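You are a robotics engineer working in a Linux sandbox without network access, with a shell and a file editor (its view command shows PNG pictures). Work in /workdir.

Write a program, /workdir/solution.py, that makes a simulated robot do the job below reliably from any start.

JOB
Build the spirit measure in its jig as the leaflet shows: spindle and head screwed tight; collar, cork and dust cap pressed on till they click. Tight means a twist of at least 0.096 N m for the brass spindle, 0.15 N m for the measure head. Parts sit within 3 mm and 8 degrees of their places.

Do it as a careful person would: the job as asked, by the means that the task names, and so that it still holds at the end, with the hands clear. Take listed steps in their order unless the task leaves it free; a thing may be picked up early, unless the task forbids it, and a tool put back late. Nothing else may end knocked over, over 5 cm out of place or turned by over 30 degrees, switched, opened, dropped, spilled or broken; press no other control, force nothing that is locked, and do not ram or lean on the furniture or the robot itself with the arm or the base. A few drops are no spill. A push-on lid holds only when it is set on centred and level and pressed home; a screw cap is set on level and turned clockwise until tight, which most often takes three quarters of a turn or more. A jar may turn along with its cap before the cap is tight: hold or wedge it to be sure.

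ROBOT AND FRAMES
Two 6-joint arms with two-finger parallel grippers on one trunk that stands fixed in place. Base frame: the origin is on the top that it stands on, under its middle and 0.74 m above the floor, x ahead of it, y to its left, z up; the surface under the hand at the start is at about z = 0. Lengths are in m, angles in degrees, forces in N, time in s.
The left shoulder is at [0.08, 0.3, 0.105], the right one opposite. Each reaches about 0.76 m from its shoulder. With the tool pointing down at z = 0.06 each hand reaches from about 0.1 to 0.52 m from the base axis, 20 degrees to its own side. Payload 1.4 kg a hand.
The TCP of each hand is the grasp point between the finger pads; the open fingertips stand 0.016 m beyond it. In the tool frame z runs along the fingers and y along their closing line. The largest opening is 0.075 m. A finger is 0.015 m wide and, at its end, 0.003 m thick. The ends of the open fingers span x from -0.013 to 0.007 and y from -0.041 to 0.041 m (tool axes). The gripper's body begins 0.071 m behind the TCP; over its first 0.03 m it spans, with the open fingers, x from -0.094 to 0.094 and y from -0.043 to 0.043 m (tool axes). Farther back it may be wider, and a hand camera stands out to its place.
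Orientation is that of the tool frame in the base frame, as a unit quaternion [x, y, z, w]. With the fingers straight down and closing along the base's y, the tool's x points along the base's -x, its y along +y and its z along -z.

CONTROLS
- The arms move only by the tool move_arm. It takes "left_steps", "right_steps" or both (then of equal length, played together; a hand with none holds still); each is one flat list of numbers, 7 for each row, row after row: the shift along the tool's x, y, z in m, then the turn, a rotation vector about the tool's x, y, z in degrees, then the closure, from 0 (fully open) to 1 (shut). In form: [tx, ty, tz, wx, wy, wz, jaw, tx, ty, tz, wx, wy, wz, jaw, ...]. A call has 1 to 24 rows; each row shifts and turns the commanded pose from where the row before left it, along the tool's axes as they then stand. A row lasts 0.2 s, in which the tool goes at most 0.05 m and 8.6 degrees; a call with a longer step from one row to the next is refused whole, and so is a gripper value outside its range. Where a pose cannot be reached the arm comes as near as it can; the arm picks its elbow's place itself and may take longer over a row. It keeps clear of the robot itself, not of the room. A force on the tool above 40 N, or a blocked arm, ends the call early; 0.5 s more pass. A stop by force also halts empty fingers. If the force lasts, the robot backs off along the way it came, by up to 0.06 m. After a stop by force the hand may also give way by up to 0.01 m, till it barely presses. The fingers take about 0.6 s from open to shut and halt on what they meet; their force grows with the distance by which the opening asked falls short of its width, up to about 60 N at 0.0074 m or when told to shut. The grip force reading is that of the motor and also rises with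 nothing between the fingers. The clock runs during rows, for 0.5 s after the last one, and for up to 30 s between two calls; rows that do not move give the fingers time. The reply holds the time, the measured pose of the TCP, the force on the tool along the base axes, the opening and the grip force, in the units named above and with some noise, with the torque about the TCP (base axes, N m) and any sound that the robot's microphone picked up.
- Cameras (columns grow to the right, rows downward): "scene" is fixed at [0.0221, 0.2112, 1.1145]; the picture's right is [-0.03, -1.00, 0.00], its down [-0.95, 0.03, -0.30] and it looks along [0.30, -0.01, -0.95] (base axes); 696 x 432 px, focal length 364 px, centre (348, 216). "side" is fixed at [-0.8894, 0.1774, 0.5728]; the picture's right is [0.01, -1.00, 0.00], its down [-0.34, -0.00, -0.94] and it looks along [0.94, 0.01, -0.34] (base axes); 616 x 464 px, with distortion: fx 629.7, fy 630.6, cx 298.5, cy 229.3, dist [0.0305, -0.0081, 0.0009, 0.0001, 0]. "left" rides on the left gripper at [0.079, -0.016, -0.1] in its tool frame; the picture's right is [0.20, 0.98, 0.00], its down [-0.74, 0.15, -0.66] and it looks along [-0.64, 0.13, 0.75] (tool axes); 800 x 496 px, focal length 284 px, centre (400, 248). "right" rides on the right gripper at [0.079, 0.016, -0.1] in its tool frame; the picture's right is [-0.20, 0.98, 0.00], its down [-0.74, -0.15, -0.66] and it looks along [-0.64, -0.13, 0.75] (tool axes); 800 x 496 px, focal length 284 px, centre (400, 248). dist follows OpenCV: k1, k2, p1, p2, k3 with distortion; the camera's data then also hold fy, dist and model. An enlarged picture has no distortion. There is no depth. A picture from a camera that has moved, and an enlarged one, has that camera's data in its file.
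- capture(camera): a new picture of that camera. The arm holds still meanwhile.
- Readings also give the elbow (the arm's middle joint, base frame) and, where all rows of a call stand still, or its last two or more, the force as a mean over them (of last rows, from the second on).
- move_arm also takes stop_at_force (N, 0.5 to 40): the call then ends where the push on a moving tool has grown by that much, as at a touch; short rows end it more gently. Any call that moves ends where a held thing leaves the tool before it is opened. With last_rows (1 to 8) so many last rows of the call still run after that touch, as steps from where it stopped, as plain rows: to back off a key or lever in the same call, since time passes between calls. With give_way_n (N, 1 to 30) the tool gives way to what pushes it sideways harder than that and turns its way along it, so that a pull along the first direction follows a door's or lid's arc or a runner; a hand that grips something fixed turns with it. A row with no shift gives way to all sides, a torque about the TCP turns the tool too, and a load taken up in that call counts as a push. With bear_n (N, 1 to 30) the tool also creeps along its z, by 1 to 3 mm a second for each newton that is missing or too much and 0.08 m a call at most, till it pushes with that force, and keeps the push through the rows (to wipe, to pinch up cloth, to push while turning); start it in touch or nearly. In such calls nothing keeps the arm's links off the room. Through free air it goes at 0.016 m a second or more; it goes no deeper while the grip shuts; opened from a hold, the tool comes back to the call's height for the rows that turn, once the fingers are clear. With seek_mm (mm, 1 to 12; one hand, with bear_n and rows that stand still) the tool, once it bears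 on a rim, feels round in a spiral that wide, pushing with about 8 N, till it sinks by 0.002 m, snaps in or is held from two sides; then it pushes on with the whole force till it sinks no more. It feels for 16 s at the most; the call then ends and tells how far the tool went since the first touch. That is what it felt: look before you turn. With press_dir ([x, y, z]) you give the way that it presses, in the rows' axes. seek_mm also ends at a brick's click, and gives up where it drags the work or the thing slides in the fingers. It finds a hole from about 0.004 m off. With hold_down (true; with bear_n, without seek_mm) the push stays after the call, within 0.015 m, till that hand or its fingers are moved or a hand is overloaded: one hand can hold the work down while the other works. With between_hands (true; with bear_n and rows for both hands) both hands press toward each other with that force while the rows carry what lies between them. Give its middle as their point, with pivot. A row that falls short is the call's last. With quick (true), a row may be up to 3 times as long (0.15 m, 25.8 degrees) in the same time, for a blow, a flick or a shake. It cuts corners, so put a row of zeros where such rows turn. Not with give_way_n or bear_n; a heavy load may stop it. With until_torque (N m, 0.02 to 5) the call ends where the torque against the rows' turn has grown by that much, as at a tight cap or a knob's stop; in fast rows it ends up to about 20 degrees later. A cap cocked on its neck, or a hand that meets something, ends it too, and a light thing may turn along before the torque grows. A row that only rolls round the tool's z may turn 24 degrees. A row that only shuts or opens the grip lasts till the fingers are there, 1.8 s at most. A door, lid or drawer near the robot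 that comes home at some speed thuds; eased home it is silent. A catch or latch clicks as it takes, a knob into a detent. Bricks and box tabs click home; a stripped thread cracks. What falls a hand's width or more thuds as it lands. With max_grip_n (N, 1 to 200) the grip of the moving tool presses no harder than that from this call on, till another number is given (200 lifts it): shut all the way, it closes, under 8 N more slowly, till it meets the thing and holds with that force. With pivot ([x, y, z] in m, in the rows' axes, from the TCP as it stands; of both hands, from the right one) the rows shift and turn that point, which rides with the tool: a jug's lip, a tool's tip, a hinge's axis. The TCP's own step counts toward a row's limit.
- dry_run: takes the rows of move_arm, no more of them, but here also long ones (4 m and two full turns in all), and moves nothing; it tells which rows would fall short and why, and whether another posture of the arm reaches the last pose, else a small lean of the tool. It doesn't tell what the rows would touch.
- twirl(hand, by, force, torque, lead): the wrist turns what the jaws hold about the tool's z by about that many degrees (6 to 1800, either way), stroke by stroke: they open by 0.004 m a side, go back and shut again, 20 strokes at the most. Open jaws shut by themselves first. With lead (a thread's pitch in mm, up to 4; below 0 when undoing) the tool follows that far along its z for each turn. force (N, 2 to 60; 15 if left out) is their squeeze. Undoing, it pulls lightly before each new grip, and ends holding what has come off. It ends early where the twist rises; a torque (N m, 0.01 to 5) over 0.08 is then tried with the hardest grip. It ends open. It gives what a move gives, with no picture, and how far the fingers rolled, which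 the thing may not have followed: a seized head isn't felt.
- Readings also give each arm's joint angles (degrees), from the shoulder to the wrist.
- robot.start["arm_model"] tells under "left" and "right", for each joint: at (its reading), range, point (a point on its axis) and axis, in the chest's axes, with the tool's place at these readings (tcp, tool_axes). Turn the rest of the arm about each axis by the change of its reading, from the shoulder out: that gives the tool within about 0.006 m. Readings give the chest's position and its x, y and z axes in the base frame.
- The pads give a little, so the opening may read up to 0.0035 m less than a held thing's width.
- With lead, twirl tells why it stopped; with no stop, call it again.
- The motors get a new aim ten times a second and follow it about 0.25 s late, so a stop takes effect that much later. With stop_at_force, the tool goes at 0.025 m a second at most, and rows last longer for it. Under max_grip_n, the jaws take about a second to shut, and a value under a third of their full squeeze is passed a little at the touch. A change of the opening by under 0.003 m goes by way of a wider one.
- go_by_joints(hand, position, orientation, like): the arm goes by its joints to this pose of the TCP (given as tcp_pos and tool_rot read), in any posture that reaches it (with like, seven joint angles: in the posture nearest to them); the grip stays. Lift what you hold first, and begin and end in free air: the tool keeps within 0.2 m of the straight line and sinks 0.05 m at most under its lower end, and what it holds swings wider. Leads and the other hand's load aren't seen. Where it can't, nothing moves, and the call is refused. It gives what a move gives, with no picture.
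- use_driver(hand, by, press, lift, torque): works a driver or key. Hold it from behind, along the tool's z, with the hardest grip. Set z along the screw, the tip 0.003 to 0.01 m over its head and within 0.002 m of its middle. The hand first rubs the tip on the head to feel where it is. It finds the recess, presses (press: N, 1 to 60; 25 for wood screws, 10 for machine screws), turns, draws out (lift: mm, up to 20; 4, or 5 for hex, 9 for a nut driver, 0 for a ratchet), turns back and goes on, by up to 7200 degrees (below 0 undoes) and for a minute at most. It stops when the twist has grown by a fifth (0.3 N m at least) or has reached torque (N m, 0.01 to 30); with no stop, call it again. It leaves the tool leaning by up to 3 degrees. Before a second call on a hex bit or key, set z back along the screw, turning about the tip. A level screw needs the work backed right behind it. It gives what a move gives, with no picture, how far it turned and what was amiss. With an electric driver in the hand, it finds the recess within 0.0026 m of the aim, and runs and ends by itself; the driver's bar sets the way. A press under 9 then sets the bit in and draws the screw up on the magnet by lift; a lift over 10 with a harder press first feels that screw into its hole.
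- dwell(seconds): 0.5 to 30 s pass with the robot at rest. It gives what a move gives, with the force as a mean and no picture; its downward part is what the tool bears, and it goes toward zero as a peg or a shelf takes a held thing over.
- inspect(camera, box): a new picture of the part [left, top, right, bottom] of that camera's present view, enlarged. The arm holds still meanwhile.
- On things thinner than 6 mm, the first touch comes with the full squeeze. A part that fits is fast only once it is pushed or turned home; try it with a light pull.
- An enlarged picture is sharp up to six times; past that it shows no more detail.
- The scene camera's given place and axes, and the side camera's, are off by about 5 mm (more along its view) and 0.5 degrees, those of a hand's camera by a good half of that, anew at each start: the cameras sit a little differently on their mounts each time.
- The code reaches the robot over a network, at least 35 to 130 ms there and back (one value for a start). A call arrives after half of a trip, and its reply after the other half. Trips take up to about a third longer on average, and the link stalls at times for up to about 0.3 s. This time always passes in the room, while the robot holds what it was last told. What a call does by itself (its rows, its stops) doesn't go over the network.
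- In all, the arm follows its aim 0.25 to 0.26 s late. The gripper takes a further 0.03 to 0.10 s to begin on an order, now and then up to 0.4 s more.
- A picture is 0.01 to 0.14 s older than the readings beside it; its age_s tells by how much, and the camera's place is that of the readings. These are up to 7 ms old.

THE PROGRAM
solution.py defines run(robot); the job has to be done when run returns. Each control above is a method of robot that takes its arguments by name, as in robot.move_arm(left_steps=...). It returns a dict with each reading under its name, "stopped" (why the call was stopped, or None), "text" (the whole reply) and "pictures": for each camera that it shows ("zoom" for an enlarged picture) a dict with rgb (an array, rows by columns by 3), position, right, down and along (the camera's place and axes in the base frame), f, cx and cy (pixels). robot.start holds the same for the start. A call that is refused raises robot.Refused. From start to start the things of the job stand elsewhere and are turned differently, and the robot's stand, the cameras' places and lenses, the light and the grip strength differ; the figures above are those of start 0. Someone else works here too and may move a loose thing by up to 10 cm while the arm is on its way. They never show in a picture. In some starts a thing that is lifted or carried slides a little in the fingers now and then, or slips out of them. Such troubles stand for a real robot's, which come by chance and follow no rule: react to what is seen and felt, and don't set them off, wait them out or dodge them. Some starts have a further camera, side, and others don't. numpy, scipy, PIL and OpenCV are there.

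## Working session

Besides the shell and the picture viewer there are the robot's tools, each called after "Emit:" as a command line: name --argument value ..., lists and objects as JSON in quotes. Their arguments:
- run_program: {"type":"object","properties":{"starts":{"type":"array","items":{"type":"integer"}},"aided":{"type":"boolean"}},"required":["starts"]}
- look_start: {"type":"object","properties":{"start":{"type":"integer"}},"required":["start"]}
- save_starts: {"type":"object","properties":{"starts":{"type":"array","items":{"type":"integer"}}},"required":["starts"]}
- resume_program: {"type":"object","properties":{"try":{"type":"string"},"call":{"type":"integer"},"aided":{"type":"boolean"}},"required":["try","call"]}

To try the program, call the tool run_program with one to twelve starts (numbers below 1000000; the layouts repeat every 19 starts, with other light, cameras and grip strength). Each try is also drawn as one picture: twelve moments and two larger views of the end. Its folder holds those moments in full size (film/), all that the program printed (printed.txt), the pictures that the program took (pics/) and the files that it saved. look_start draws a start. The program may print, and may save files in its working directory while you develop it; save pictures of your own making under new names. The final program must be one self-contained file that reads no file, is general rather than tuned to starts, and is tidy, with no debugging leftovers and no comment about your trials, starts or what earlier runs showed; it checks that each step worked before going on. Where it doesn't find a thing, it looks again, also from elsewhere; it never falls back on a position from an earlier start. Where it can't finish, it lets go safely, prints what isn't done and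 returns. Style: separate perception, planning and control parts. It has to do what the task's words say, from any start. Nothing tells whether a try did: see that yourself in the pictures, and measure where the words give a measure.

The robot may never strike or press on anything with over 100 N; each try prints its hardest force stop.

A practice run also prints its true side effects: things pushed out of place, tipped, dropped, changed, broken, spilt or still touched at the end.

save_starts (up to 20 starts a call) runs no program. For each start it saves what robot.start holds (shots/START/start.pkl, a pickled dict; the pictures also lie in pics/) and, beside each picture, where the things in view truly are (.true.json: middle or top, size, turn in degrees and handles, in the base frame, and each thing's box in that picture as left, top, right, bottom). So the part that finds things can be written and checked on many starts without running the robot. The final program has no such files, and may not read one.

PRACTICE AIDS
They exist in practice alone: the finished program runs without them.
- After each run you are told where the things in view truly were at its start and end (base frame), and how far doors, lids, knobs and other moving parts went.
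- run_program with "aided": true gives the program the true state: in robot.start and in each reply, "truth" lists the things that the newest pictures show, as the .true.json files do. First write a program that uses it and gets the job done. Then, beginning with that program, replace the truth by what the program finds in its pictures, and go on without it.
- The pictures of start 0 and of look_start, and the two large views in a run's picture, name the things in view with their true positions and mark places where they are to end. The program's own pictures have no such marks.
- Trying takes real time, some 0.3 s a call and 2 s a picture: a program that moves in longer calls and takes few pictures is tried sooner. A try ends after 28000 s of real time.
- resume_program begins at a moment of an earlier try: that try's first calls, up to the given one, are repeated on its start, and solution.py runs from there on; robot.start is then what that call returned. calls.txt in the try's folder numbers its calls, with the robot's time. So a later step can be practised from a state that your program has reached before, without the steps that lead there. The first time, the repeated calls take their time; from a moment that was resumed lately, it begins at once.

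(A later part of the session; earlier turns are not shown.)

```bash
cd /workdir; cat sol/l_survey.py sol/m_eyes.py sol/n_hands.py
```

```text
def blind_spots(view, groups):
    """The pixels of a view that are covered by groups of spheres."""
    mask = np.zeros(view.rgb.shape[:2], np.uint8)
    for spheres in groups:
        depths = view.depths(spheres[:, :3])
        for (x, y), depth, radius in zip(view.pixels(spheres[:, :3]), depths, spheres[:, 3]):
            if depth > 2 * radius and max(abs(x), abs(y)) < 9999:
                cv2.circle(mask, (int(x), int(y)), int(view.focal * radius / depth) + 2, 1, -1)
    return mask


def covered(view, bodies):
    """The pixels of a view that are covered by convex bodies, each given by its corners."""
    mask = np.zeros(view.rgb.shape[:2], np.uint8)
    for corners in bodies:
        ahead = corners[view.depths(corners) > 0.01]
        if len(ahead):
            cv2.fillConvexPoly(mask, cv2.convexHull(view.pixels(ahead).astype(np.int32)), 1)
    return cv2.dilate(mask, np.ones((5, 5), np.uint8))


def finger_pieces(arm):
    """A hand's fingers as convex bodies."""
    pieces = []
    for side in (-1, 1):
        sections = [[(Fingers.EDGE - x, side * (arm.opening / 2 + y), Fingers.TIP - back)
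                     for x in (0, width) for y in (0, thickness)]
                    for back, width, thickness in zip(Fingers.BACK, Fingers.WIDTH, Fingers.THICKNESS)]
        pieces += [apply(arm.pose, lower + upper) for lower, upper in zip(sections, sections[1:])]
    return pieces


def fixture_pieces(room):
    """The leaflet and all that is in the jig, with a margin, as convex bodies."""
    pieces = [apply(room.leaflet, leaflet_face(np.linspace(-.22, .22, 9), np.linspace(0, 1.02, 6)))]
    if room.built:
        pieces.append(apply(room.jig, [(x, y, z) for x in (-.05, .05) for y in (-.015, .015) for z in (0, .035)]))
        pieces.append(apply(room.jig, np.vstack([AROUND * 0.03 + UP * z for z in (0.02, stack_top(room) + 5 * MM)])))
    return pieces


class Lookout:
    """Takes the pictures from which the room and the arms' errors are learned."""
    JIG_CORNERS = level_border(.065, .04, .005, .065)
    VIEWS = 8
    HAND_RANGE = 0.45

    def __init__(self, robot, room, arms):
        self.robot, self.room, self.arms = robot, room, arms
        self.scene_error = np.zeros(3)

    def hand_sight(self, arm):
        view = arm.look()
        others = [other.bulk() for other in self.arms.values() if other is not arm]
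        return Sight(view, covered(view, finger_pieces(arm)) | blind_spots(view, others))

    def scene_sight(self, zoom=1):
        """The scene camera's view, pieced together from enlarged tiles over the work area."""
        picture = self.robot.capture(camera='scene')['pictures']['scene']
        view = View(picture, shifted(camera_pose(picture), self.scene_error))
        if zoom > 1:
            mosaic = cv2.resize(view.rgb, None, fx=zoom, fy=zoom, interpolation=cv2.INTER_LINEAR)
            wanted = view.pixels(self.room.open_spots(0.04))
            for tile in np.unique(wanted[view.shows(wanted)] * zoom // view.size, axis=0):
                box = [int(v) for v in np.r_[tile * view.size, (tile + 1) * view.size] // zoom]
                picture = self.robot.inspect(camera='scene', box=box)['pictures']['zoom']
                scale = view.focal * zoom / picture['f']
                x, y = view.centre * zoom - np.array([picture['cx'], picture['cy']]) * scale + (scale - 1) / 2
                cv2.warpAffine(np.asarray(picture['rgb'], np.float32), np.array([[scale, 0, x], [0, scale, y]]),
                               mosaic.shape[1::-1], mosaic, cv2.INTER_LINEAR, cv2.BORDER_TRANSPARENT)
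            cx, cy = view.centre * zoom
            view = View(dict(rgb=mosaic, f=view.focal * zoom, cx=cx, cy=cy), view.pose)
        return Sight(view, blind_spots(view, [arm.bulk() * [1, 1, 1, 0.8] for arm in self.arms.values()]))

    def note_fixtures(self, sight):
        """Notes the jig and the leaflet as far as they show; True once both are known."""
        room, jig = self.room, find_jig(sight)
        if jig is not None and (room.jig is None or np.linalg.norm((jig - room.jig)[:3, 3]) < 0.08):
            room.calibration.set_rough_jig(jig)
        leaflet = None if room.jig is None else find_leaflet(sight, room.jig)
        room.leaflet = room.leaflet if leaflet is None else leaflet
        return room.leaflet is not None

    def find_fixtures(self):
        """If the arms hide the jig or the leaflet, they are drawn straight in, and the hands look as well."""
        if self.note_fixtures(self.scene_sight()):
            return
        for inward in (0, 45, -20):
            for arm in self.arms.values():
                bearing = stance_of(arm.hand, arm.pose)[1]
                turn = np.clip(-SIDES[arm.hand] * inward * DEG - bearing, -90 * DEG, 90 * DEG)
                arm.travel(pose_of(arm.hand, [0.2, bearing, 0.13, turn, 0]))
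                self.room.arms[arm.hand] = arm.bulk()
            if self.note_fixtures(self.scene_sight()):
                return
            if any(self.note_fixtures(self.hand_sight(arm)) for arm in self.arms.values()):
                return
        raise Failure('the jig and its leaflet are not in sight')

    def loose_parts(self, sight, reach):
        """The parts that are not yet built in and that show within reach of the view's camera."""
        room, eye = self.room, sight.view.eye
        sight.seen *= 1 - covered(sight.view, fixture_pieces(room))
        coarse, spots = (grid[np.linalg.norm(grid - eye, axis=1) < reach] for grid in map(room.open_spots, (6 * MM, 3 * MM)))
        rest = find_rest(sight, coarse) if room.rest is None or reach > self.HAND_RANGE else None
        room.rest = room.rest if rest is None else rest
        on_rest = np.zeros(len(spots), bool) if room.rest is None else box_distance(spots, room.rest, *REST_HALF, 1) < 0
        wanted = [name for name in STEPS if name not in room.built]
        choices = [(name, np.eye(4), spots[~on_rest]) for name in wanted]
        choices += [(name, frame(None, UP * REST_HEIGHT), spots[on_rest]) for name in wanted if name in SEALS]
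        found = find_parts(sight, choices)
        SEEN(sight, found, room)
        for name, place in room.mistaken:
            if name in found and found[name].merit < 0.45 and np.linalg.norm(found[name].pose[:3, 3] - place) < 0.02:
                del found[name]
        return found

    def survey(self, sight):
        """Notes the loose parts that a sight of the scene camera shows."""
        self.room.loose.update({name: found.pose for name, found in self.loose_parts(sight, np.inf).items()})

    def look_around(self, arm):
        """Notes the loose parts near a hand. Someone may have moved them a little way."""
        sight, loose = self.hand_sight(arm), self.room.loose
        for name, found in self.loose_parts(sight, self.HAND_RANGE).items():
            old = loose.get(name, found.pose)[:3, 3]
            moved = np.linalg.norm(found.pose[:3, 3] - old)
            if found.merit > 0.25 if moved < 0.025 else found.merit > 0.38 and moved < 0.13 and sight.shows(old):
                loose[name] = found.pose

    def sweep(self, arm, names):
        """Looks from one pose after another till the parts are found."""
        for pose in lookout_poses(self.room, arm.hand):
            if all(name in self.room.loose for name in names):
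                return
            with suppress(Failure):
                arm.travel(pose)
            self.look_around(arm)

    def measure_mount(self, arm):
        """Finds where the hand's camera sits from how it sees the fingers."""
        tool, spread = inverse(arm.mount), np.repeat([3 * MM, 0.3 * DEG], 3)
        for opening in (FULL_OPENING, 20 * MM, 45 * MM):
            arm.open_to(opening)
            tips = apply(arm.pose, [(0, y * (opening / 2 + 10 * MM), z) for y in (-1, 1) for z in (-.025, .015)])
            view, edges = arm.look(tips), FingerEdges(arm.opening)
            fit = fit_outline(view, edges, view.pose @ tool, spread, search=8 * MM)
            fit = fit_outline(view, edges, view.pose @ tool, spread, start=fit.pose)
            note('mount', arm.hand, fit.support, untwist(arm._given_mount @ inverse(view.pose) @ fit.pose) * 1000, view=view, bodies=[(edges, fit.pose)])
            if fit.support > 0.45:
                tool, spread = inverse(view.pose) @ fit.pose, fit.covariance * 1.5
                arm.mount = inverse(tool)
        return np.ndim(spread) == 2

    def sight_jig(self, arm):
        """Takes a picture of the jig and learns from it; False if the jig was not made out."""
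        room, calibration = self.room, self.room.calibration
        first = calibration.count(arm.hand) == 0
        doubt = 50 * MM if first else 25 * MM
        view = arm.look(apply(room.jig, self.JIG_CORNERS), doubt * 0.8)
        fit = fit_jig(view, room.jig, [arm.fingers, *room.bodies()], doubt)
        note('jig', arm.hand, fit.support, untwist(inverse(room.jig) @ fit.pose) * np.repeat([1000, 1 / DEG], 3), view=view, bodies=[(Jig(), fit.pose)])
        if fit.support < 0.48:
            return False
        calibration.learn(arm.hand, arm.joints, arm.sense, fit)
        return True

    def calibrate(self, arm):
        """Learns an arm's errors from views of the jig; False if it has seen too little."""
        room, measured, jig = self.room, False, self.room.jig
        for count in (self.VIEWS, 2 * self.VIEWS):
            for pose in calibration_poses(room, arm.hand, count):
                if room.calibration.count(arm.hand) < self.VIEWS:
                    with suppress(Failure):
                        arm.travel(pose)
                        measured = measured or self.measure_mount(arm)
                        if measured:
                            self.sight_jig(arm)
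        room.shift((room.jig - jig)[:3, 3])
        self.scene_error += (room.jig - jig)[:3, 3]
        v = room.calibration.values[arm.hand]; note(arm.hand, room.calibration.count(arm.hand), v[:18] / DEG, v[18:21] * 1000, v[21:] / DEG, room.jig[:2, 3] * 1000, self.scene_error * 1000)
        return room.calibration.count(arm.hand) >= 2


def part_corners(name, pose):
    shape = SHAPES[name]
    return apply(pose, [(x * shape.extent, y * shape.radius, z) for x in (-1, 1) for y in (-1, 1)
                        for z in (0, shape.height)])


class Inspector:
    """Measures single parts, loose, held or built in, with a hand's camera."""

    def __init__(self, room):
        self.room = room

    def locate(self, arm, name, before=None):
        """Corrects a loose part's pose, perhaps building on an earlier fit; None if it is not there."""
        guess, doubt = self.room.loose[name], 25 * MM if before is None else 3 * MM
        spread = standing_spread(name, doubt)
        if before is not None:
            spread = before.covariance + np.diag(np.square([.8 * MM, .8 * MM, .5 * MM, .3 * DEG, .3 * DEG, .3 * DEG]))
        view = arm.look(part_corners(name, guess), doubt)
        fit = fit_part(view, name, guess, spread, [arm.fingers, *self.room.bodies((name,))], doubt)
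        note('locate', name, fit.support, (fit.position - guess[:3, 3]) * 1000, 'z', fit.position[2] * 1000, view=view, bodies=[(SHAPES[name], fit.pose)], others=[arm.fingers])
        if fit.support < 0.3:
            return None
        self.room.loose[name] = fit.pose
        return fit

    def measure_hold(self, arm, name, doubt, others=()):
        """Corrects the pose of the part in the hand; False if it was not made out."""
        shape, held = arm.load
        corners = part_corners(name, arm.pose @ held)
        view = arm.look([corners, corners - UP * 10 * MM], 4 * doubt)
        fit = fit_held(view, name, arm.pose, held, [arm.fingers, *others], doubt)
        new = inverse(arm.pose) @ fit.pose
        note('held', name, fit.support, new[:3, 3] * 1000, (new - held)[:3, 3] * 1000, new[:2, 2] / DEG, view=view, bodies=[(shape, fit.pose)], others=[arm.fingers])
        if fit.support < 0.3:
            return False
        arm.load = shape, new
        return True

    def check_hold(self, arm, name, view, others=()):
        """Measures the part in the hand anew if the view shows that it has slid."""
        shape, held = arm.load
        fit = fit_held(view, name, arm.pose, held, [arm.fingers, *others], 0.7 * MM)
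        slid = np.linalg.norm(apply(fit.pose - arm.pose @ held, [0 if shape.bar is None else shape.extent, 0, 0]))
        note('check', fit.support, slid * 1000)
        if fit.support < 0.3 or slid > 0.8 * MM + shape.roughness:
            self.measure_hold(arm, name, (2 if fit.support < 0.4 else 1) * MM, others)

    def stack(self):
        """The jig with all that is in it."""
        return Group([(Jig(), np.eye(4))] + [(SHAPES[name], pose) for name, pose in self.room.built.items()])

    def stack_corners(self):
        top = stack_top(self.room)
        half = Jig.HALF if top < 0.08 else Jig.BLOCK[:2]
        return apply(self.room.jig, np.vstack([level_border(*half, max(top - 0.09, 0), 0.02), UP * top]))

    def fit_stack(self, view, jig, others):
        """The jig's pose in a view, from the outline of all that is built."""
        middle = frame(None, UP * max(stack_top(self.room) - 0.04, 0))
        stack = Group([(self.stack(), inverse(middle))])
        fit = best_fit(view, stack, jig @ middle, np.array([1.5 * MM, 1.5 * MM, 0.8 * MM, *[.4 * DEG] * 3]), others, 4 * MM)
        note('stack', fit.support, untwist(inverse(self.room.jig @ middle) @ fit.pose) * np.repeat([1000, 1 / DEG], 3), view=view, bodies=[(stack, fit.pose)], others=others)
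        return fit.pose @ inverse(middle)

    def sight_axis(self, arm, name, jig):
        """The jig's pose and that of the part which guides the held one, as this hand sees them."""
        room, guide = self.room, STEPS[name].guide
        shape, held = arm.load
        view = arm.look(np.vstack([self.stack_corners(), part_corners(name, arm.pose @ held)]), 5 * MM)
        self.check_hold(arm, name, view, [(self.stack(), jig)])
        others = [arm.fingers, (shape, arm.pose @ arm.load[1])]
        jig = self.fit_stack(view, jig, others)
        if guide == 'jig':
            return jig, jig
        others += [(SHAPES[other], jig @ pose) for other, pose in room.built.items() if other != guide]
        spread = np.array([.4 * MM, .4 * MM, .15 * MM, .15 * DEG, .15 * DEG, .3 * DEG])
        fit = fit_outline(view, SHAPES[guide], jig @ room.built[guide], spread, others, reach=1.0 * MM)
        note('guide', fit.support, fit.points, (inverse(jig) @ fit.pose)[:3, 3] * 1000, (inverse(jig) @ fit.pose)[:2, 2] / DEG)
        return jig, fit.pose

    def measure_seat(self, arm, name, jig, heights, yaw=0.0):
        """The jig's pose, and the fit in its frame of a part that stands on its axis at about one of the heights."""
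        shape, guesses = SHAPES[name], [upright(UP * height, yaw) for height in heights]
        view = arm.look(np.vstack([self.stack_corners(), *(part_corners(name, jig @ guess) for guess in guesses)]), 8 * MM)
        jig = self.fit_stack(view, jig, [arm.fingers, (shape, jig @ guesses[0])])
        spread = np.array([.4 * MM, .4 * MM, 3 * MM, 1 * DEG, 1 * DEG, 1 * DEG])
        fits = [best_fit(view, shape, jig @ guess, spread, [arm.fingers, (self.stack(), jig)], 8 * MM) for guess in guesses]
        fit = max(fits, key=lambda fit: fit.support)
        note('seat', name, fit.support, (inverse(jig) @ fit.pose)[:3, 3] * 1000, (inverse(jig) @ fit.pose)[:2, 2] / DEG, view=view, bodies=[(self.stack(), jig), (shape, fit.pose)], others=[arm.fingers])
        fit.pose = inverse(jig) @ fit.pose
        return jig, fit


class Handler:
    """Takes parts from the table and puts them down."""
    GRIP = 20

    def __init__(self, room, inspector):
        self.room, self.inspector = room, inspector

    def take(self, arm, name, grasp):
        """Takes the part over which the hand hovers, and lifts it."""
        try:
            self.reach(arm, name, grasp)
            self.grip(arm, name, grasp)
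        except Failure:
            self.room.mishaps.append(grasp.pose)
            self.room.loose.pop(name)
            raise
        del self.room.loose[name]
        arm.slide(shifted(arm.pose, grasp.retreat))
        if not any(self.inspector.measure_hold(arm, name, doubt * MM) for doubt in (0.7, 2.5)):
            note('UNSEEN in hand')

    def reach(self, arm, name, grasp):
        tip, fit = UP * FINGERTIP, self.inspector.locate(arm, name)
        if fit is None:
            self.room.mistaken.append((name, grasp.part[:3, 3]))
            raise Failure(f'the {name} is not where it was seen')
        fit.covariance += np.diag(np.square([1 * MM, 1 * MM, 1 * MM, 0, 0, 0]))
        fit = self.inspector.locate(arm, name, fit) or fit
        grasp.part = fit.pose
        if np.linalg.norm(apply(grasp.hover - arm.pose, tip)[:2]) > 5 * MM:
            arm.slide(grasp.hover)
        for _ in range(5):
            miss = rot_z(-grasp.heading) @ apply(grasp.pose - arm.pose, tip)
            note('reach', miss * 1000)
            if np.all(abs(miss) < np.array([2.5, 2, 1.0 if grasp.grip < 2 * MM else 1.6]) * MM):
                return
            if np.linalg.norm(miss) > 5 * MM:
                arm.slide(grasp.pose)
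                fit = self.inspector.locate(arm, name, fit) or fit
                grasp.part = fit.pose
            else:
                arm.nudge(arm.correction(grasp.pose, tip, 2 * DEG))
        if np.linalg.norm(apply(grasp.pose - arm.pose, tip)) > 6 * MM:
            raise Failure(f'the fingers do not get to the {name}')

    def grip(self, arm, name, grasp):
        held = centred(inverse(arm.pose) @ grasp.part, name)
        arm.shut(self.GRIP)
        note('shut', name, arm.opening * 1000, arm._reading[arm.hand + '_finger_force'])
        if not -4.5 * MM < arm.opening - grasp.width < 2 * MM:
            raise Failure(f'the fingers missed the {name}')
        arm.load = SHAPES[name], held

    def put_down(self, arm, name, grasp):
        def goal():
            tool = inverse(arm.load[1])
            return upright(grasp.part[:3, 3], grasp.heading - heading_and_tilt(tool)[0]) @ tool

        arm.travel(shifted(goal(), grasp.retreat))
        self.inspector.check_hold(arm, name, arm.look(part_corners(name, arm.pose @ arm.load[1])))
        arm.slide(shifted(goal(), UP * 5 * MM))
        foot = arm.load[1][:3, 3]
        for _ in range(5):
            before = apply(arm.pose, foot)[2]
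            arm.dip(foot, 4 * MM)
            note('lower', before * 1000, apply(arm.pose, foot)[2] * 1000)
            if before - apply(arm.pose, foot)[2] < 1.5 * MM:
                break
        part = arm.pose @ arm.load[1]
        self.room.loose[name] = upright(part[:3, 3] * [1, 1, 0], yaw_of(part))
        arm.open_to(wide_opening(grasp.width))
        arm.withdraw(grasp.retreat)
```

```bash
cd /workdir; cat sol/o_fitter.py sol/p_builder.py
```

```text
class Thread:
    """Tells from the turns and the twists so far how to go on with a screw, and when it is tight."""
    FIRM = 0.45    # N m

    def __init__(self, step):
        self.length, self.wanted = step.turns * 2 * np.pi, step.twist
        self.turned = self.strained = 0.0
        self.idle_torques, self.tight = [], False

    @property
    def bites(self):
        return self.strained > 0

    @property
    def overturned(self):
        return self.turned > self.length + 2 * 2 * np.pi

    def take_up(self, over_seat):
        """Goes on with a screw that is seen so far over its seat."""
        self.turned = min(self.turned, self.length - 2 * np.pi * (over_seat - 1.5 * MM) / PITCH)
        self.turned, self.tight = np.clip(self.turned, 0, self.length), False

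    def next_turn(self, most):
        free = min(self.length - self.turned - 80 * DEG, most)
        return 3.5 * DEG if self.bites else max(free, 10 * DEG)

    def record(self, turn, torque):
        """It is tight at a firm twist, or once the pads have slipped round it for a while at more than is wanted."""
        self.turned += turn
        if self.turned < self.length - 40 * DEG:
            self.idle_torques.append(torque)
            return
        strain = torque - np.clip(np.median(self.idle_torques or [0]), -0.12, 0.03)
        if strain > (1.1 * self.wanted if self.bites else 0.08):
            self.strained += turn
        else:
            self.strained = max(self.strained - 2 * turn, 0.0)
        self.tight = strain > self.FIRM or (self.strained > 45 * DEG and self.turned > self.length + 25 * DEG)


class Fitter:
    """Puts one part into the jig and makes it fast there."""
    SEARCH = np.array([(0, 0), (0, 0), (1.1, 0), (-1.1, 0), (0, .9), (0, -.9), (2, 0), (-2, 0), (0, 0)]) * MM

    def __init__(self, room, inspector, name):
        self.room, self.inspector, self.name, self.step = room, inspector, name, STEPS[name]
        self.entry, self.seat = self.step.entry * MM, self.step.seat * MM
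        self.inside = self.entry - self.step.depth * MM
        self.thread, self.sounds, self.entered, self.failures = Thread(self.step), [], False, 0
        self.arm = self.held = self.usual_hold = self.plan = self.yaw = self.jig = self.axis = None

    def begin(self, arm, held):
        """Plans the work of a hand that holds the part so."""
        self.plan = plan_fitting(self.room, arm.hand, self.name, held)
        if self.plan is None:
            raise Failure(f'the {self.name} cannot be brought to the jig as it is held')
        self.arm, self.held, self.yaw, self.jig = arm, held, self.plan.yaw, self.room.jig
        self.axis = self.jig @ self.room.built.get(self.step.guide, np.eye(4))
        arm.sounds = self.sounds

    @property
    def foot(self):
        return self.held[:3, 3]

    @property
    def height(self):
        """The height of the part's foot in the jig."""
        return apply(inverse(self.jig), apply(self.arm.pose, self.foot))[2]

    @property
    def off_axis(self):
        return np.linalg.norm(apply(inverse(self.axis) @ self.arm.pose, self.foot)[:2])

    def on_axis(self, height, turn=0.0):
        """The tool's pose with the part's foot on the axis at that height in the jig, turned clockwise."""
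        base = apply(inverse(self.jig), self.axis[:3, 3])[2]
        return self.axis @ upright(UP * (height - base), self.yaw - turn - yaw_of(self.axis)) @ inverse(self.held)

    def hold(self, held):
        self.held, self.arm.load = held, (SHAPES[self.name], held)

    def look(self):
        self.jig, self.axis = self.inspector.sight_axis(self.arm, self.name, self.jig)
        self.held = self.arm.load[1]
        if SHAPES[self.name].bar is not None:
            self.yaw += wrap(yaw_of(self.jig) - self.yaw, np.pi)

    def bring(self):
        arm, top = self.arm, stack_top(self.room)
        arm.travel(self.on_axis(top + 14 * MM))
        self.look()
        if top > self.entry + 2 * MM:
            if self.height > top + 9 * MM:
                arm.slide(self.on_axis(top + 6 * MM), 5 * MM)
            for _ in range(3):
                if self.off_axis < 1.2 * MM:
                    break
                arm.nudge(arm.correction(self.on_axis(self.height), self.foot))
        arm.slide(self.on_axis(self.entry + 4.5 * MM), 8 * MM)

    def line_up(self, offset):
        """Brings the foot over the entry, onto the arc along which the shoulder will lower it."""
        arm, moves = self.arm, 0
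        self.look()
        for attempt in range(10):
            gap = np.clip(self.height - self.entry, 2.3 * MM, 5.5 * MM)
            goal = arm.before_dip(shifted(self.on_axis(self.entry - 0.5 * MM), offset), self.foot, gap + 0.5 * MM)
            miss = apply(goal - arm.pose, self.foot)
            turn = np.linalg.norm(untwist(goal @ inverse(arm.pose))[3:])
            note('line', miss * 1000, turn / DEG, 'over', (self.height - self.entry) * 1000)
            if np.linalg.norm(miss) < (0.5 + 0.04 * attempt) * MM and turn < 1.8 * DEG:
                return
            if np.linalg.norm(miss) > 5 * MM or turn > 4 * DEG:
                arm.slide(goal, 5 * MM)
                moves += 4
            else:
                arm.nudge(arm.correction(goal, self.foot))
                moves += 1
            if moves >= 4:
                self.look()
                moves = 0

    def sink(self):
        """Lowers the part onto the entry and bears lightly on it; True if it has gone in."""
        arm, inside = self.arm, self.inside
        if self.step.action == 'let in':
            arm.dip(self.foot, self.height - self.entry + 4.5 * MM)
            self.look()
            self.report('seen')
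            return self.off_axis < 1.0 * MM
        arm.dip(self.foot, self.height - self.entry + 8 * MM)
        self.report('dip')
        if self.height > inside - 1 * MM:
            arm.wiggle()
            self.report('wiggle')
        if inside < self.height < self.entry - 3 * MM:
            arm.dip(self.foot, 4 * MM)
            self.report('dip')
        self.look()
        self.report('seen')
        return self.height < inside and self.off_axis < 3 * MM

    def judge_distance(self):
        """A part that stands on the entry shows how its distance from the camera was misjudged."""
        sight = unit(self.foot - self.arm.mount[:3, 3])
        farther = (self.entry - self.height) / (self.arm.pose[2, :3] @ sight)
        most = 6 * SHAPES[self.name].roughness
        note('farther', farther * 1000)
        self.hold(shifted(self.held, sight * np.clip(0.7 * farther, -most, most)))

    def enter(self):
        for ahead, across in self.SEARCH:
            self.line_up(rot_z(heading_and_tilt(self.arm.pose)[0]) @ [ahead, across, 0])
            if self.sink():
                self.thread, self.entered = Thread(self.step), True
                return
            if self.step.action != 'let in':
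                self.judge_distance()
            self.arm.dip(self.foot, self.height - self.entry - 4.5 * MM)
        raise Failure(f'the {self.name} does not go in')

    def report(self, word):
        arm = self.arm
        local = apply(inverse(self.axis), apply(arm.pose, self.foot))
        note(word, 'h', self.height * 1000, 'off', local[:2] * 1000, 'lean', lean_of(inverse(self.axis) @ arm.pose @ self.held) / DEG, 'w', arm.opening * 1000, arm._reading[arm.hand + '_wrist_force'], arm._reading[arm.hand + '_wrist_torque'], (arm.command - arm.joints) / DEG)

    def lower(self, height):
        """Lets the part down along its guide till it rests."""
        arm = self.arm
        if self.height > height + 2 * MM:
            arm.slide(self.on_axis(height - 1 * MM), 4 * MM, free=False)
            self.report('lower')
        for _ in range(3):
            if self.height < height + 0.8 * MM:
                return
            before = self.height
            arm.dip(self.foot, self.height - height + 4 * MM)
            arm.wiggle()
            self.report('lower')
            if before - self.height < 1 * MM:
                return

    @property
    def clicked(self):
        return [sound for sound in self.sounds if sound in ('snap', 'pop')][-1:] == ['snap']

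    def press(self):
        self.arm.shut(self.step.squeeze)
        for force in (6, 12, 18, 24, 30):
            self.arm.lean_on(self.foot, -UP * force)
            self.report('press %d' % force)
            if self.clicked and force > 6:
                break
        self.arm.lean_on(self.foot, -UP * 2)
        self.report('eased')

    def sweep(self, height, start, end, step=8 * DEG):
        """The poses of a turn about the axis, from one angle of the stroke to another."""
        count = max(2, int(np.ceil(abs(end - start) / step)))
        return [self.on_axis(height, turn) for turn in np.linspace(start, end, count + 1)]

    @property
    def stroke_angle(self):
        """How far the hand stands turned from the start of its stroke."""
        turn = heading_and_tilt(self.on_axis(0.0))[0] - heading_and_tilt(self.arm.pose)[0]
        return wrap(turn - self.plan.stroke / 2) + self.plan.stroke / 2

    @property
    def straightest(self):
        """The angle of the stroke at which the wrist is turned least."""
        return np.clip(stance_of(self.arm.hand, self.on_axis(self.seat))[3], 0, self.plan.stroke)

    def open_and_turn_back(self, height, angle):
        arm = self.arm
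        arm.open_to(usual_width(self.name) + 14 * MM)
        self.held = self.usual_hold
        arm.follow(self.sweep(height, self.stroke_angle, angle)[1:])
        arm.relax()

    def take_hold(self, height):
        """Shuts the fingers, which stand round the part, on it; gives its height as it is then seen."""
        arm, yaw = self.arm, self.yaw - yaw_of(self.jig)
        self.jig, fit = self.inspector.measure_seat(arm, self.name, self.jig, [height], yaw)
        if fit.support > 0.25:
            self.axis, height = self.jig @ upright(fit.position), fit.position[2]
        goal = self.on_axis(height, self.stroke_angle)
        for _ in range(2):
            if np.linalg.norm(apply(goal - arm.pose, self.foot)) > 2 * MM:
                arm.nudge(arm.correction(goal, self.foot))
        arm.shut(self.step.squeeze or Handler.GRIP)
        if not -4.5 * MM < arm.opening - usual_width(self.name) < 2 * MM:
            raise Failure(f'the fingers missed the {self.name} in the jig')
        self.hold(centred(inverse(arm.pose) @ goal @ self.held, self.name))
        self.report('shut')
        return height

    def stroke(self, height):
        """Turns briskly while the seat is far, then in short steps; True once the twist shows that it is tight."""
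        arm, push, thread = self.arm, -UP * 2.5, self.thread
        angle = self.stroke_angle
        while angle < self.plan.stroke - 3 * DEG + thread.bites * 15 * DEG:
            more = thread.next_turn(self.plan.stroke - angle)
            poses = self.sweep(height, angle, angle + more, (8 if more > 15 * DEG else 4) * DEG)
            torque = arm.turn(poses, self.foot, push)
            thread.record(more, torque)
            note('turn %.0f twist %.2f strained %.0f' % (thread.turned / DEG, torque, thread.strained / DEG))
            angle += more
            if thread.tight:
                return True
        return False

    def screw(self):
        self.usual_hold = inverse(grasp_pose(np.eye(4), *heading_and_tilt(inverse(self.held)), self.step.grip * MM))
        height = self.height
        self.arm.shut(self.step.squeeze)
        while not self.stroke(height) and not self.thread.overturned:
            self.open_and_turn_back(height, 0.0)
            height = self.take_hold(height)
            TRUE(self.name)
        self.arm.relax()
        self.report('relaxed')
        self.open_and_turn_back(height, self.straightest)

    def over_stack(self, height):
        """The height of the part's foot, were it held with the fingertips just over all that is in the jig."""
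        top = max(stack_top(self.room), height + SHAPES[self.name].height)
        return top + 6 * MM - apply(inverse(self.held), UP * FINGERTIP)[2]

    def let_go(self):
        rise = self.over_stack(max(self.seat, min(self.height, self.entry))) - self.height
        self.arm.open_to(wide_opening(usual_width(self.name)))
        self.arm.withdraw(UP * rise)

    @property
    def fastened(self):
        return {'screw': self.thread.tight or self.thread.overturned, 'press': self.clicked}.get(self.step.action, True)

    def examine(self):
        """Looks for the part in the jig and notes it as built if it is fast in its place; gives its height."""
        room, yaw = self.room, self.yaw - yaw_of(self.jig)
        for heights in ([self.seat], np.arange(self.seat, max(self.entry, stack_top(room)) + 6 * MM, 6 * MM)):
            self.jig, fit = self.inspector.measure_seat(self.arm, self.name, self.jig, heights, yaw)
            if fit.support > 0.42:
                break
        self.entered = fit.support > (0.25 if self.entered else 0.5)
        room.loose.pop(self.name, None)
        if not self.entered:
            raise Failure(f'the {self.name} is not in the jig')
        if abs(fit.position[2] - self.seat) < 2.7 * MM and lean_of(fit.pose) < 6 * DEG and self.fastened:
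            room.built[self.name] = upright([*np.clip(fit.position[:2], -0.7 * MM, 0.7 * MM), self.seat], yaw_of(fit.pose))
        else:
            room.loose[self.name] = room.jig @ fit.pose
        return fit.position[2]

    def finish(self):
        if self.step.action == 'set':
            self.lower(self.seat)
        if self.step.action == 'press':
            self.lower(self.seat + 1 * MM)
            self.press()
        if self.step.action == 'screw':
            self.screw()
        self.let_go()
        self.examine()

    def fit(self, arm):
        """Puts in the part that the hand holds."""
        self.begin(arm, arm.load[1])
        self.bring()
        self.enter()
        self.finish()

    def refit(self, arm, held):
        """Looks for the part in the jig and, if it is there but not in its place, takes it again and goes on."""
        self.begin(arm, held)
        arm.set_opening(wide_opening(usual_width(self.name)))
        above = self.on_axis(self.over_stack(self.entry), self.straightest)
        arm.travel(tilted_into_reach(self.room, arm.hand, above))
        height = self.examine()
        if self.name in self.room.built:
            return
        arm.glide(above, self.on_axis(height, self.straightest))
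        height = self.take_hold(height)
        del self.room.loose[self.name]
        self.thread.take_up(height - self.seat)
        if height > self.entry - 1 * MM and not self.thread.turned:
            self.entered = False
            arm.dip(self.foot, min(height - self.entry - 4.5 * MM, 0))
            self.enter()
        self.finish()


class Builder:
    """Leads through the job: fetches and fits each part in the leaflet's order, and makes good what goes wrong."""
    ATTEMPTS = 12

    def __init__(self, robot):
        self.room = Room(Calibration())
        self.arms = {hand: Arm(robot, hand, self.room) for hand in SIDES}
        self.lookout = Lookout(robot, self.room, self.arms)
        self.inspector = Inspector(self.room)
        self.handler = Handler(self.room, self.inspector)
        self.hands = []    # those that know where they are
        self.arm = None    # the one that is not parked

    def park(self):
        if self.arm is not None:
            self.arm.travel(parking_pose(self.room, self.arm.hand))
            self.room.arms[self.arm.hand], self.arm = self.arm.bulk(), None

    def use(self, hand):
        if self.arm is not self.arms[hand]:
            self.park()
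            self.arm = self.arms[hand]
        return self.arm

    def prepare(self):
        """Finds the things on the table and the arms' errors."""
        room, lookout = self.room, self.lookout
        lookout.find_fixtures()
        for hand in SIDES:
            self.use(hand)
        self.park()
        sight = lookout.scene_sight(3)
        lookout.note_fixtures(sight)
        lookout.survey(sight)
        for hand in sorted(SIDES, key=lambda hand: -reach_to(hand, room.jig[:3, 3])):
            if lookout.calibrate(self.use(hand)):
                self.hands.insert(0, hand)
        if not self.hands:
            raise Failure('neither hand can make out the jig')
        self.sweep(STEPS)

    def sweep(self, names):
        for hand in self.hands:
            if any(name not in self.room.loose for name in names):
                self.lookout.sweep(self.use(hand), names)

    def refit(self, fitter):
        hand, held = plan_retake(self.room, fitter.name, self.hands)
        fitter.refit(self.use(hand), held)

    def search(self, fitter):
        """Looks for a lost part near the hand, from above, in the jig and all over the table."""
        name, room = fitter.name, self.room
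        if self.arm is not None:
            self.lookout.look_around(self.arm)
        if name not in room.loose:
            self.park()
            self.lookout.survey(self.lookout.scene_sight(3))
        if name not in room.loose:
            with suppress(Failure):
                self.refit(fitter)
        if not fitter.entered:
            self.sweep([name])

    def fetch(self, name):
        """Takes a loose part, by way of a nearer place if need be, till a hand holds it for the jig."""
        room = self.room
        for _ in range(6):
            take, put = plan_transfer(room, name, self.hands)
            note('grasp', take.hand, take.tilt / DEG, take.heading / DEG, 'relay' if put else '')
            arm = self.use(take.hand)
            arm.set_opening(wide_opening(take.width))
            arm.travel(take.hover)
            self.lookout.look_around(arm)
            if np.linalg.norm((room.loose[name] - take.part)[:3, 3]) > 25 * MM:
                continue
            take = plan_grasp(room, take.hand, name, room.loose[name], take.heading, take.tilt, take.grip)
            if take is not None:
                self.handler.take(arm, name, take)
                if put is None:
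                    return
                self.handler.put_down(arm, name, put)
        raise Failure(f'the {name} cannot be taken')

    def set_aside(self, name):
        self.handler.put_down(self.arm, name, plan_put_down(self.room, name, self.arm.hand, self.arm.load[1]))

    def advance(self, fitter):
        """Goes on with a part from wherever it is."""
        name, holding = fitter.name, self.arm is not None and self.arm.load is not None
        if fitter.entered:
            self.refit(fitter)
        elif holding and fitter.failures % 2 == 0:
            self.set_aside(name)
        elif holding:
            fitter.fit(self.arm)
        elif name in self.room.loose:
            self.fetch(name)
            fitter.fit(self.arm)
        else:
            self.search(fitter)

    def get_clear(self, fitter):
        """After a failure the hand rises clear of things. It leaves behind a part that has gone into the jig."""
        arm, room = self.arm, self.room
        if fitter.entered:
            room.loose.setdefault(fitter.name, room.jig @ upright(UP * fitter.entry))
        if arm.load is None or fitter.entered:
            arm.open_to(min(arm.opening + 14 * MM, FULL_OPENING))
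        clear = 65 * MM
        if np.linalg.norm((arm.pose - room.jig)[:2, 3]) < 0.06:
            clear = max(stack_top(room), fitter.entry + SHAPES[fitter.name].height * (arm.load is None)) + 14 * MM
        rise = clear - moved_spheres(arm.pose, arm.spheres())[:, 2].min()
        if rise > 0:
            arm.withdraw(UP * rise)

    def build(self, name):
        fitter = Fitter(self.room, self.inspector, name)
        for _ in range(self.ATTEMPTS):
            try:
                self.advance(fitter)
            except Failure as failure:
                note('FAILURE', name, failure); TROUBLE(name, failure)
                print(f'{name}: {failure}; trying again')
                fitter.failures += 1
                if self.arm is not None:
                    with suppress(Failure):
                        self.get_clear(fitter)
            if name in self.room.built:
                return
        raise Failure(f'the {name} could not be fitted')

    def leave(self):
        """Puts down what is still held and takes the hand away."""
        if self.arm is not None and self.arm.load is not None:
            with suppress(Failure):
                self.set_aside(next(name for name in STEPS if name not in self.room.built))
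        for _ in range(3):
            with suppress(Failure):
                self.park()

    def run(self):
        try:
            self.prepare()
            for name in STEPS:
                note('=====', name); CHECKPOINT(name)
                self.build(name)
                TRUE(name, True)
        except Failure as failure:
            print(f'Stopping: {failure}.')
        self.leave()
        undone = [name for name in STEPS if name not in self.room.built]
        print('Not fitted: ' + ', '.join(undone) + '.' if undone else 'The spirit measure is built.')
```

```bash
cd /workdir; dmesg 2>/dev/null | tail -5; for s in 38 41 43 48; do echo "== $s"; grep -n 'seen:\|grasp\|FAILURE\|=====\|^ *[0-9]* left \|^ *[0-9]* right ' runs/020_start$s/notes.txt | cut -c1-250 | awk 'NR<=6 || /FAILURE/ && c++<2'; done
```

```text
== 38
1:[0]    17 seen: bar 0.60/-9, spring 0.53/-6, housing 0.35/-7, spindle 0.65/-7, red 0.67/-6, tube 0.61/-7, green 0.62/-6, head 0.57/-9, collar 0.67/-12, cork 0.64/-6, cap 0.67/-10 
13:   73 right 8 [-0.91  0.47 -0.35  1.98 -0.1  -3.23  0.    0.05  0.05  0.37  0.32 -0.   -0.09 -0.    0.   -0.09 -0.04 -0.17] [-0.08 -0.54  0.25] [ 0.19 -0.53  0.03] [400.2  160.68] [-9.8  -8.36  0.  ]
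25:  141 left 8 [-1.79 -0.36  0.09 -1.1  -2.56  2.04  0.    0.02  0.05  0.26  0.04 -0.   -0.05 -0.01  0.01 -0.06 -0.01 -0.14] [-0.28  0.14  0.02] [-0.17 -0.43 -0.01] [400.41 163.93] [-9.59 -5.11  0.  ]
26:  141 ===== push bar
28:  141 grasp left 10.00 -84.80 
29:[23]   147 seen: bar 0.59/1, tube 0.54/5, collar 0.53/5, cork 0.37/6, cap 0.42/4 
331:  745 FAILURE green seal no hand can bring the green seal to the jig
334:  750 FAILURE green seal no hand can bring the green seal to the jig
== 41
1:[0]    38 seen: bar 0.16/-315!!, spring 0.22/-348!!, spindle 0.76/-14, red 0.48/-12, tube 0.64/-6, green 0.47/-14, head 0.33/-7, collar 0.17/-674!! 
13:   99 left 8 [-0.28 -0.6  -0.15 -2.07  0.63 -0.84  0.    0.08  0.09  0.22  0.16  0.   -0.1  -0.02  0.01 -0.07 -0.03 -0.07] [-0.26 -0.19 -0.05] [-0.4  -0.05  0.01] [ 318.72 -152.56] [  4.72 -11.6    0.  ]
25:  159 right 8 [-1.29 -0.22  0.02  0.99  0.31  0.87  0.    0.04  0.07  0.44  0.06  0.   -0.08 -0.01  0.01 -0.07 -0.01 -0.07] [-1.1   0.19  0.24] [ 0.06 -0.38 -0.01] [ 314.37 -154.71] [  0.37 -13.75   0.  ]
26:[23]   166 seen: collar 0.56/665!! 
27:[24]   172 seen: cork 0.62/-17 
28:[25]   178 seen: bar 0.21/598!!, spring 0.15/48!!, tube 0.54/5, head 0.59/7, collar 0.62/669!!, cork 0.25/5, cap 0.77/-9 
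34:  195 FAILURE push bar no hand can bring the push bar to the jig
37:  200 FAILURE push bar no hand can bring the push bar to the jig
== 43
1:[0]    10 seen: bar 0.45/-8, spring 0.50/-7, housing 0.40/-7, spindle 0.66/-10, red 0.52/-9, tube 0.45/-9, green 0.45/-9, head 0.51/-8, collar 0.66/-9, cork 0.55/-10, cap 0.65/-10 
13:   68 left 8 [ 2.24 -0.09 -0.    1.5   3.13 -1.15  0.    0.06  0.07  0.21  0.39 -0.   -0.04 -0.01  0.   -0.07 -0.13 -0.09] [-0.05  0.5   0.09] [-0.18 -0.16 -0.04] [ 270.82 -249.49] [-5.18  0.51  0.  ]
25:  129 right 8 [-0.98 -1.15  2.2  -0.05 -0.28  0.02  0.    0.08  0.05  0.51  0.01  0.   -0.01  0.01 -0.01  0.    0.02 -0.01] [-3.66  1.03  1.49] [-0.08  0.14 -0.08] [ 255.21 -254.63] [-20.79  -4.63   0.  ]
26:  129 ===== push bar
28:  129 grasp right 10.00 29.69 
29:[23]   136 seen: bar 0.59/7, spring 0.59/10, housing 0.31/7 
240:  572 FAILURE red seal the fingers missed the red seal
252:  591 FAILURE red seal the fingers missed the red seal
== 48
1:[0]    10 seen: bar 0.67/-11, spring 0.70/-14, housing 0.58/-14, spindle 0.66/-13, red 0.67/-13, tube 0.65/-12, green 0.51/-13, head 0.66/-12, collar 0.80/-12, cork 0.66/-11, cap 0.84/-12 
13:   68 left 8 [-1.14 -0.48 -0.17 -1.61 -1.06 -0.37  0.    0.07  0.07  0.2   0.22 -0.   -0.09 -0.01  0.   -0.06 -0.06 -0.1 ] [-0.53 -0.3   0.56] [-0.31 -0.06  0.02] [ 314.18 -152.73] [ 9.7  -1.77  0.  ]
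25:  127 right 8 [-1.48 -0.22 -0.03  0.27 -1.59 -1.97  0.    0.02  0.07  0.4   0.25 -0.   -0.05 -0.01  0.   -0.08 -0.02 -0.03] [ 0.53  0.43 -0.32] [ 0.12 -0.28 -0.04] [ 314.76 -152.71] [10.28 -1.75  0.  ]
26:  127 ===== push bar
28:  127 grasp right 10.00 24.54 
29:[23]   134 seen: bar 0.65/3, spindle 0.38/25, tube 0.31/8, head 0.34/0, cork 0.23/6, cap 0.78/2 
101:  275 FAILURE chrome housing the right hand cannot reach that far
110:  316 FAILURE chrome housing the right hand cannot reach that far
```

```bash
cd /workdir; cat tmp/fake2.py | head -120; cat tmp/lib.py; cat show.py
```

```text
# stand-in robot with stubbed vision, for catching programming errors in planning and control
exec(open('solution.py').read())
import sys,os
N=int(sys.argv[1]); LAY=pickle.load(open('/workdir/tmp/layouts.pkl','rb'))[N%19]
class Fake:
    class Refused(Exception): pass
    def __init__(s,n):
        s.start=pickle.load(open(f'/workdir/shots/{n}/start.pkl','rb')); s.start['truth']=list(LAY.values()); s.r=dict(s.start); s.p={h:read_pose(h,s.r) for h in SIDES}
        s.m={h:inverse(s.p[h])@camera_pose(s.r['pictures'][h]) for h in SIDES}; s.r['stopped']=None
    def upd(s,h):
        q=np.degrees(joints_for(h,s.p[h])); g=SIDES[h]
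        s.r.update({h+'_tcp_pos':s.p[h][:3,3],h+'_tool_rot':Rotation.from_matrix(s.p[h][:3,:3]).as_quat(),h+'_joint angles':[-g*q[0],q[1],0,q[2],q[3],90-g*q[4],-g*q[5]]})
    def move_arm(s,**k):
        for h in SIDES:
            rows=np.reshape(k.get(h+'_steps',[]),(-1,7)); assert len(rows)<=24
            for r in rows:
                assert np.linalg.norm(r[:3])<=.05 and np.linalg.norm(r[3:6])<=8.6
                s.p[h]=s.p[h]@twist(np.r_[r[:3],np.radians(r[3:6])]); s.r[h+'_gripper_width']=.075*(1-r[6]) or CUR[1]; s.r['time_s']+=.2
            if len(rows): s.upd(h)
        s.r['time_s']+=.6; s.r['text']=''; return dict(s.r)
    def go_by_joints(s,hand,position,orientation,like):
        s.p[hand]=frame(Rotation.from_quat(orientation).as_matrix(),position); s.upd(hand); s.r['time_s']+=.8; s.r['text']=''; return dict(s.r)
    def capture(s,camera):
        p=dict(s.start['pictures'][camera])
        if camera in SIDES: C=s.p[camera]@s.m[camera]; p.update(position=C[:3,3],right=C[:3,0],down=C[:3,1],along=C[:3,2])
        return dict(pictures={camera:p},text='')
    def inspect(s,camera,box):
        p=s.capture(camera)['pictures'][camera]; H,W=p['rgb'].shape[:2]; k=W/(box[2]-box[0])
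        p.update(rgb=cv2.resize(p['rgb'][box[1]:box[3],box[0]:box[2]],(W,H)),f=p['f']*k,cx=(p['cx']-box[0])*k,cy=(p['cy']-box[1])*k)
        return dict(pictures={'zoom':p},text='')
CUR=[None,0]
_take=Handler.take
def take(self,arm,name,grasp): CUR[:]=name,grasp.width; return _take(self,arm,name,grasp)
Handler.take=take
def fit_outline(view,shape,guess,spread,*a,**k): return Fit(guess, spread.copy() if np.ndim(spread)==2 else np.diag(np.square(spread)), .9, 100)
def fit_jig(view,guess,others,doubt): return Fit(guess,np.eye(6)*1e-6,.9,100)
_note=note
def note(*w,**k):
    _note(*w)
    if 'view' in k: LOG.append({})
_roam=Route.roam
def roam(self,m):
    t=time.time(); w=_roam(self,m); print('roam',m,w and len(w),'%.1f s'%(time.time()-t),CUR); return w
Route.roam=roam
_screw=Fitter.screw; FIT=[None]
def screw(self): FIT[0]=self; return _screw(self)
Fitter.screw=screw
_turn=Arm.turn
def turn(self,*a,**k):
    _turn(self,*a,**k); f=FIT[0]; return max(0,f.thread.turned-f.step.turns*2*np.pi)*1.2
Arm.turn=turn
_sink=Fitter.sink
def sink(self): _sink(self); return True
Fitter.sink=sink
class Seen:
    def __init__(s,p): s.pose,s.merit=p,1
def truth_pose(t): return upright(np.array(t['centre']) - UP * SHAPES[t['name']].height / 2, t['yaw'] * DEG)
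def loose_parts(self,sight,reach):
    room=self.room; t=LAY['seal rest']; room.rest=upright(np.array(t['centre']) * [1, 1, 0], t['yaw'] * DEG)
    return {n:Seen(truth_pose(LAY[n])) for n in STEPS if n not in room.loose and n not in room.built}
Lookout.loose_parts=loose_parts
_press=Fitter.press
def press(self): _press(self); self.sounds.append('snap')
Fitter.press=press
_th=Fitter.take_hold
def take_hold(self,h): CUR[:]=self.name,usual_width(self.name); return _th(self,h)
Fitter.take_hold=take_hold
if len(sys.argv)>2: exec(open(sys.argv[2]).read())
os.chdir('/tmp'); t=time.time()
try: run(Fake(N))
finally: open('/tmp/fake_notes%d.txt'%N,'w').write('\n'.join(TEXT)); print('\n'.join(l[:200] for l in TEXT if any(w in l for w in ('relay','FAIL')))[:5000],time.time()-t, CLOCK)
room=WORLD['room']
print('done',N,len(room.built))
import glob,pickle,json,sys,time
for _f in sorted(glob.glob('/workdir/sol/[a-y]_*.py')): exec(compile(open(_f).read(),_f,'exec'))
np.set_printoptions(precision=2,suppress=True,linewidth=200)
def sheet(ims,cols,path='/workdir/tmp/a.png'):
    H=max(i.shape[0] for i in ims); W=max(i.shape[1] for i in ims); g=np.zeros((-(-len(ims)//cols)*H,cols*W,3),np.uint8)
    for k,i in enumerate(ims): g[k//cols*H:k//cols*H+i.shape[0],k%cols*W:k%cols*W+i.shape[1]]=i
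    cv2.imwrite(path,g[...,::-1])
def draw(view,bodies,others=(),text='',flip=False,k=1):
    im=view.rgb.clip(0,255).astype(np.uint8).copy()
    if k!=1: im=cv2.resize(im,None,fx=k,fy=k,interpolation=cv2.INTER_CUBIC if k>1 else cv2.INTER_AREA)
    for j,(s,p) in enumerate(bodies):
        o=Outline(view,s,p,[b for b in list(bodies)+list(others) if b[0] is not s])
        for q in view.pixels(apply(p,o.points))*k-.5: cv2.circle(im,tuple(int(v*16) for v in q),12,[(0,255,255),(255,0,255),(255,255,0)][j%3],-1,cv2.LINE_AA,4)
    if flip: im=im[::-1,::-1].copy()
    cv2.putText(im,text,(3,14),0,.5,(255,255,0)); return im
def revive(d):
    if isinstance(d,str): return SHAPES[d]
    if d[0]=='Group': return Group([(revive(a),p) for a,p in d[1]])
    return globals()[d[0]](*d[1:])
def load(run):
    run=sorted(glob.glob(f'/workdir/runs/{run}'))[-1]; L=pickle.load(open(run+'/log.pkl','rb'))
    for e in L:
        e['view']=lambda e=e:View(dict(rgb=cv2.imdecode(e['jpg'],1),f=e['f'],cx=e['c'][0],cy=e['c'][1]),e['pose'])
        e['bodies']=[(revive(a),p) for a,p in e['bodies']]; e['others']=[(revive(a),p) for a,p in e['others']]
    return L
#!/usr/bin/env python3
# usage: show.py cols scale run:idx,idx ...
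exec(open('/workdir/tmp/lib.py').read())
import os
if os.path.exists('/workdir/tmp/a.png'): os.remove('/workdir/tmp/a.png')
ims=[]
for a in sys.argv[3:]:
    r,ix=a.split(':'); L=load(r)
    for i in ix.split(','):
        for j in (range(int(i.split('-')[0]),int(i.split('-')[1])+1) if '-' in i else [int(i)]):
            e=L[j]; v=e['view'](); ims.append(draw(v,e['bodies'],e['others'],text=f"{r[-7:]}[{j}] "+e['text'][:60],flip=v.size[0]==800,k=float(sys.argv[2])))
sheet(ims,int(sys.argv[1]))
```

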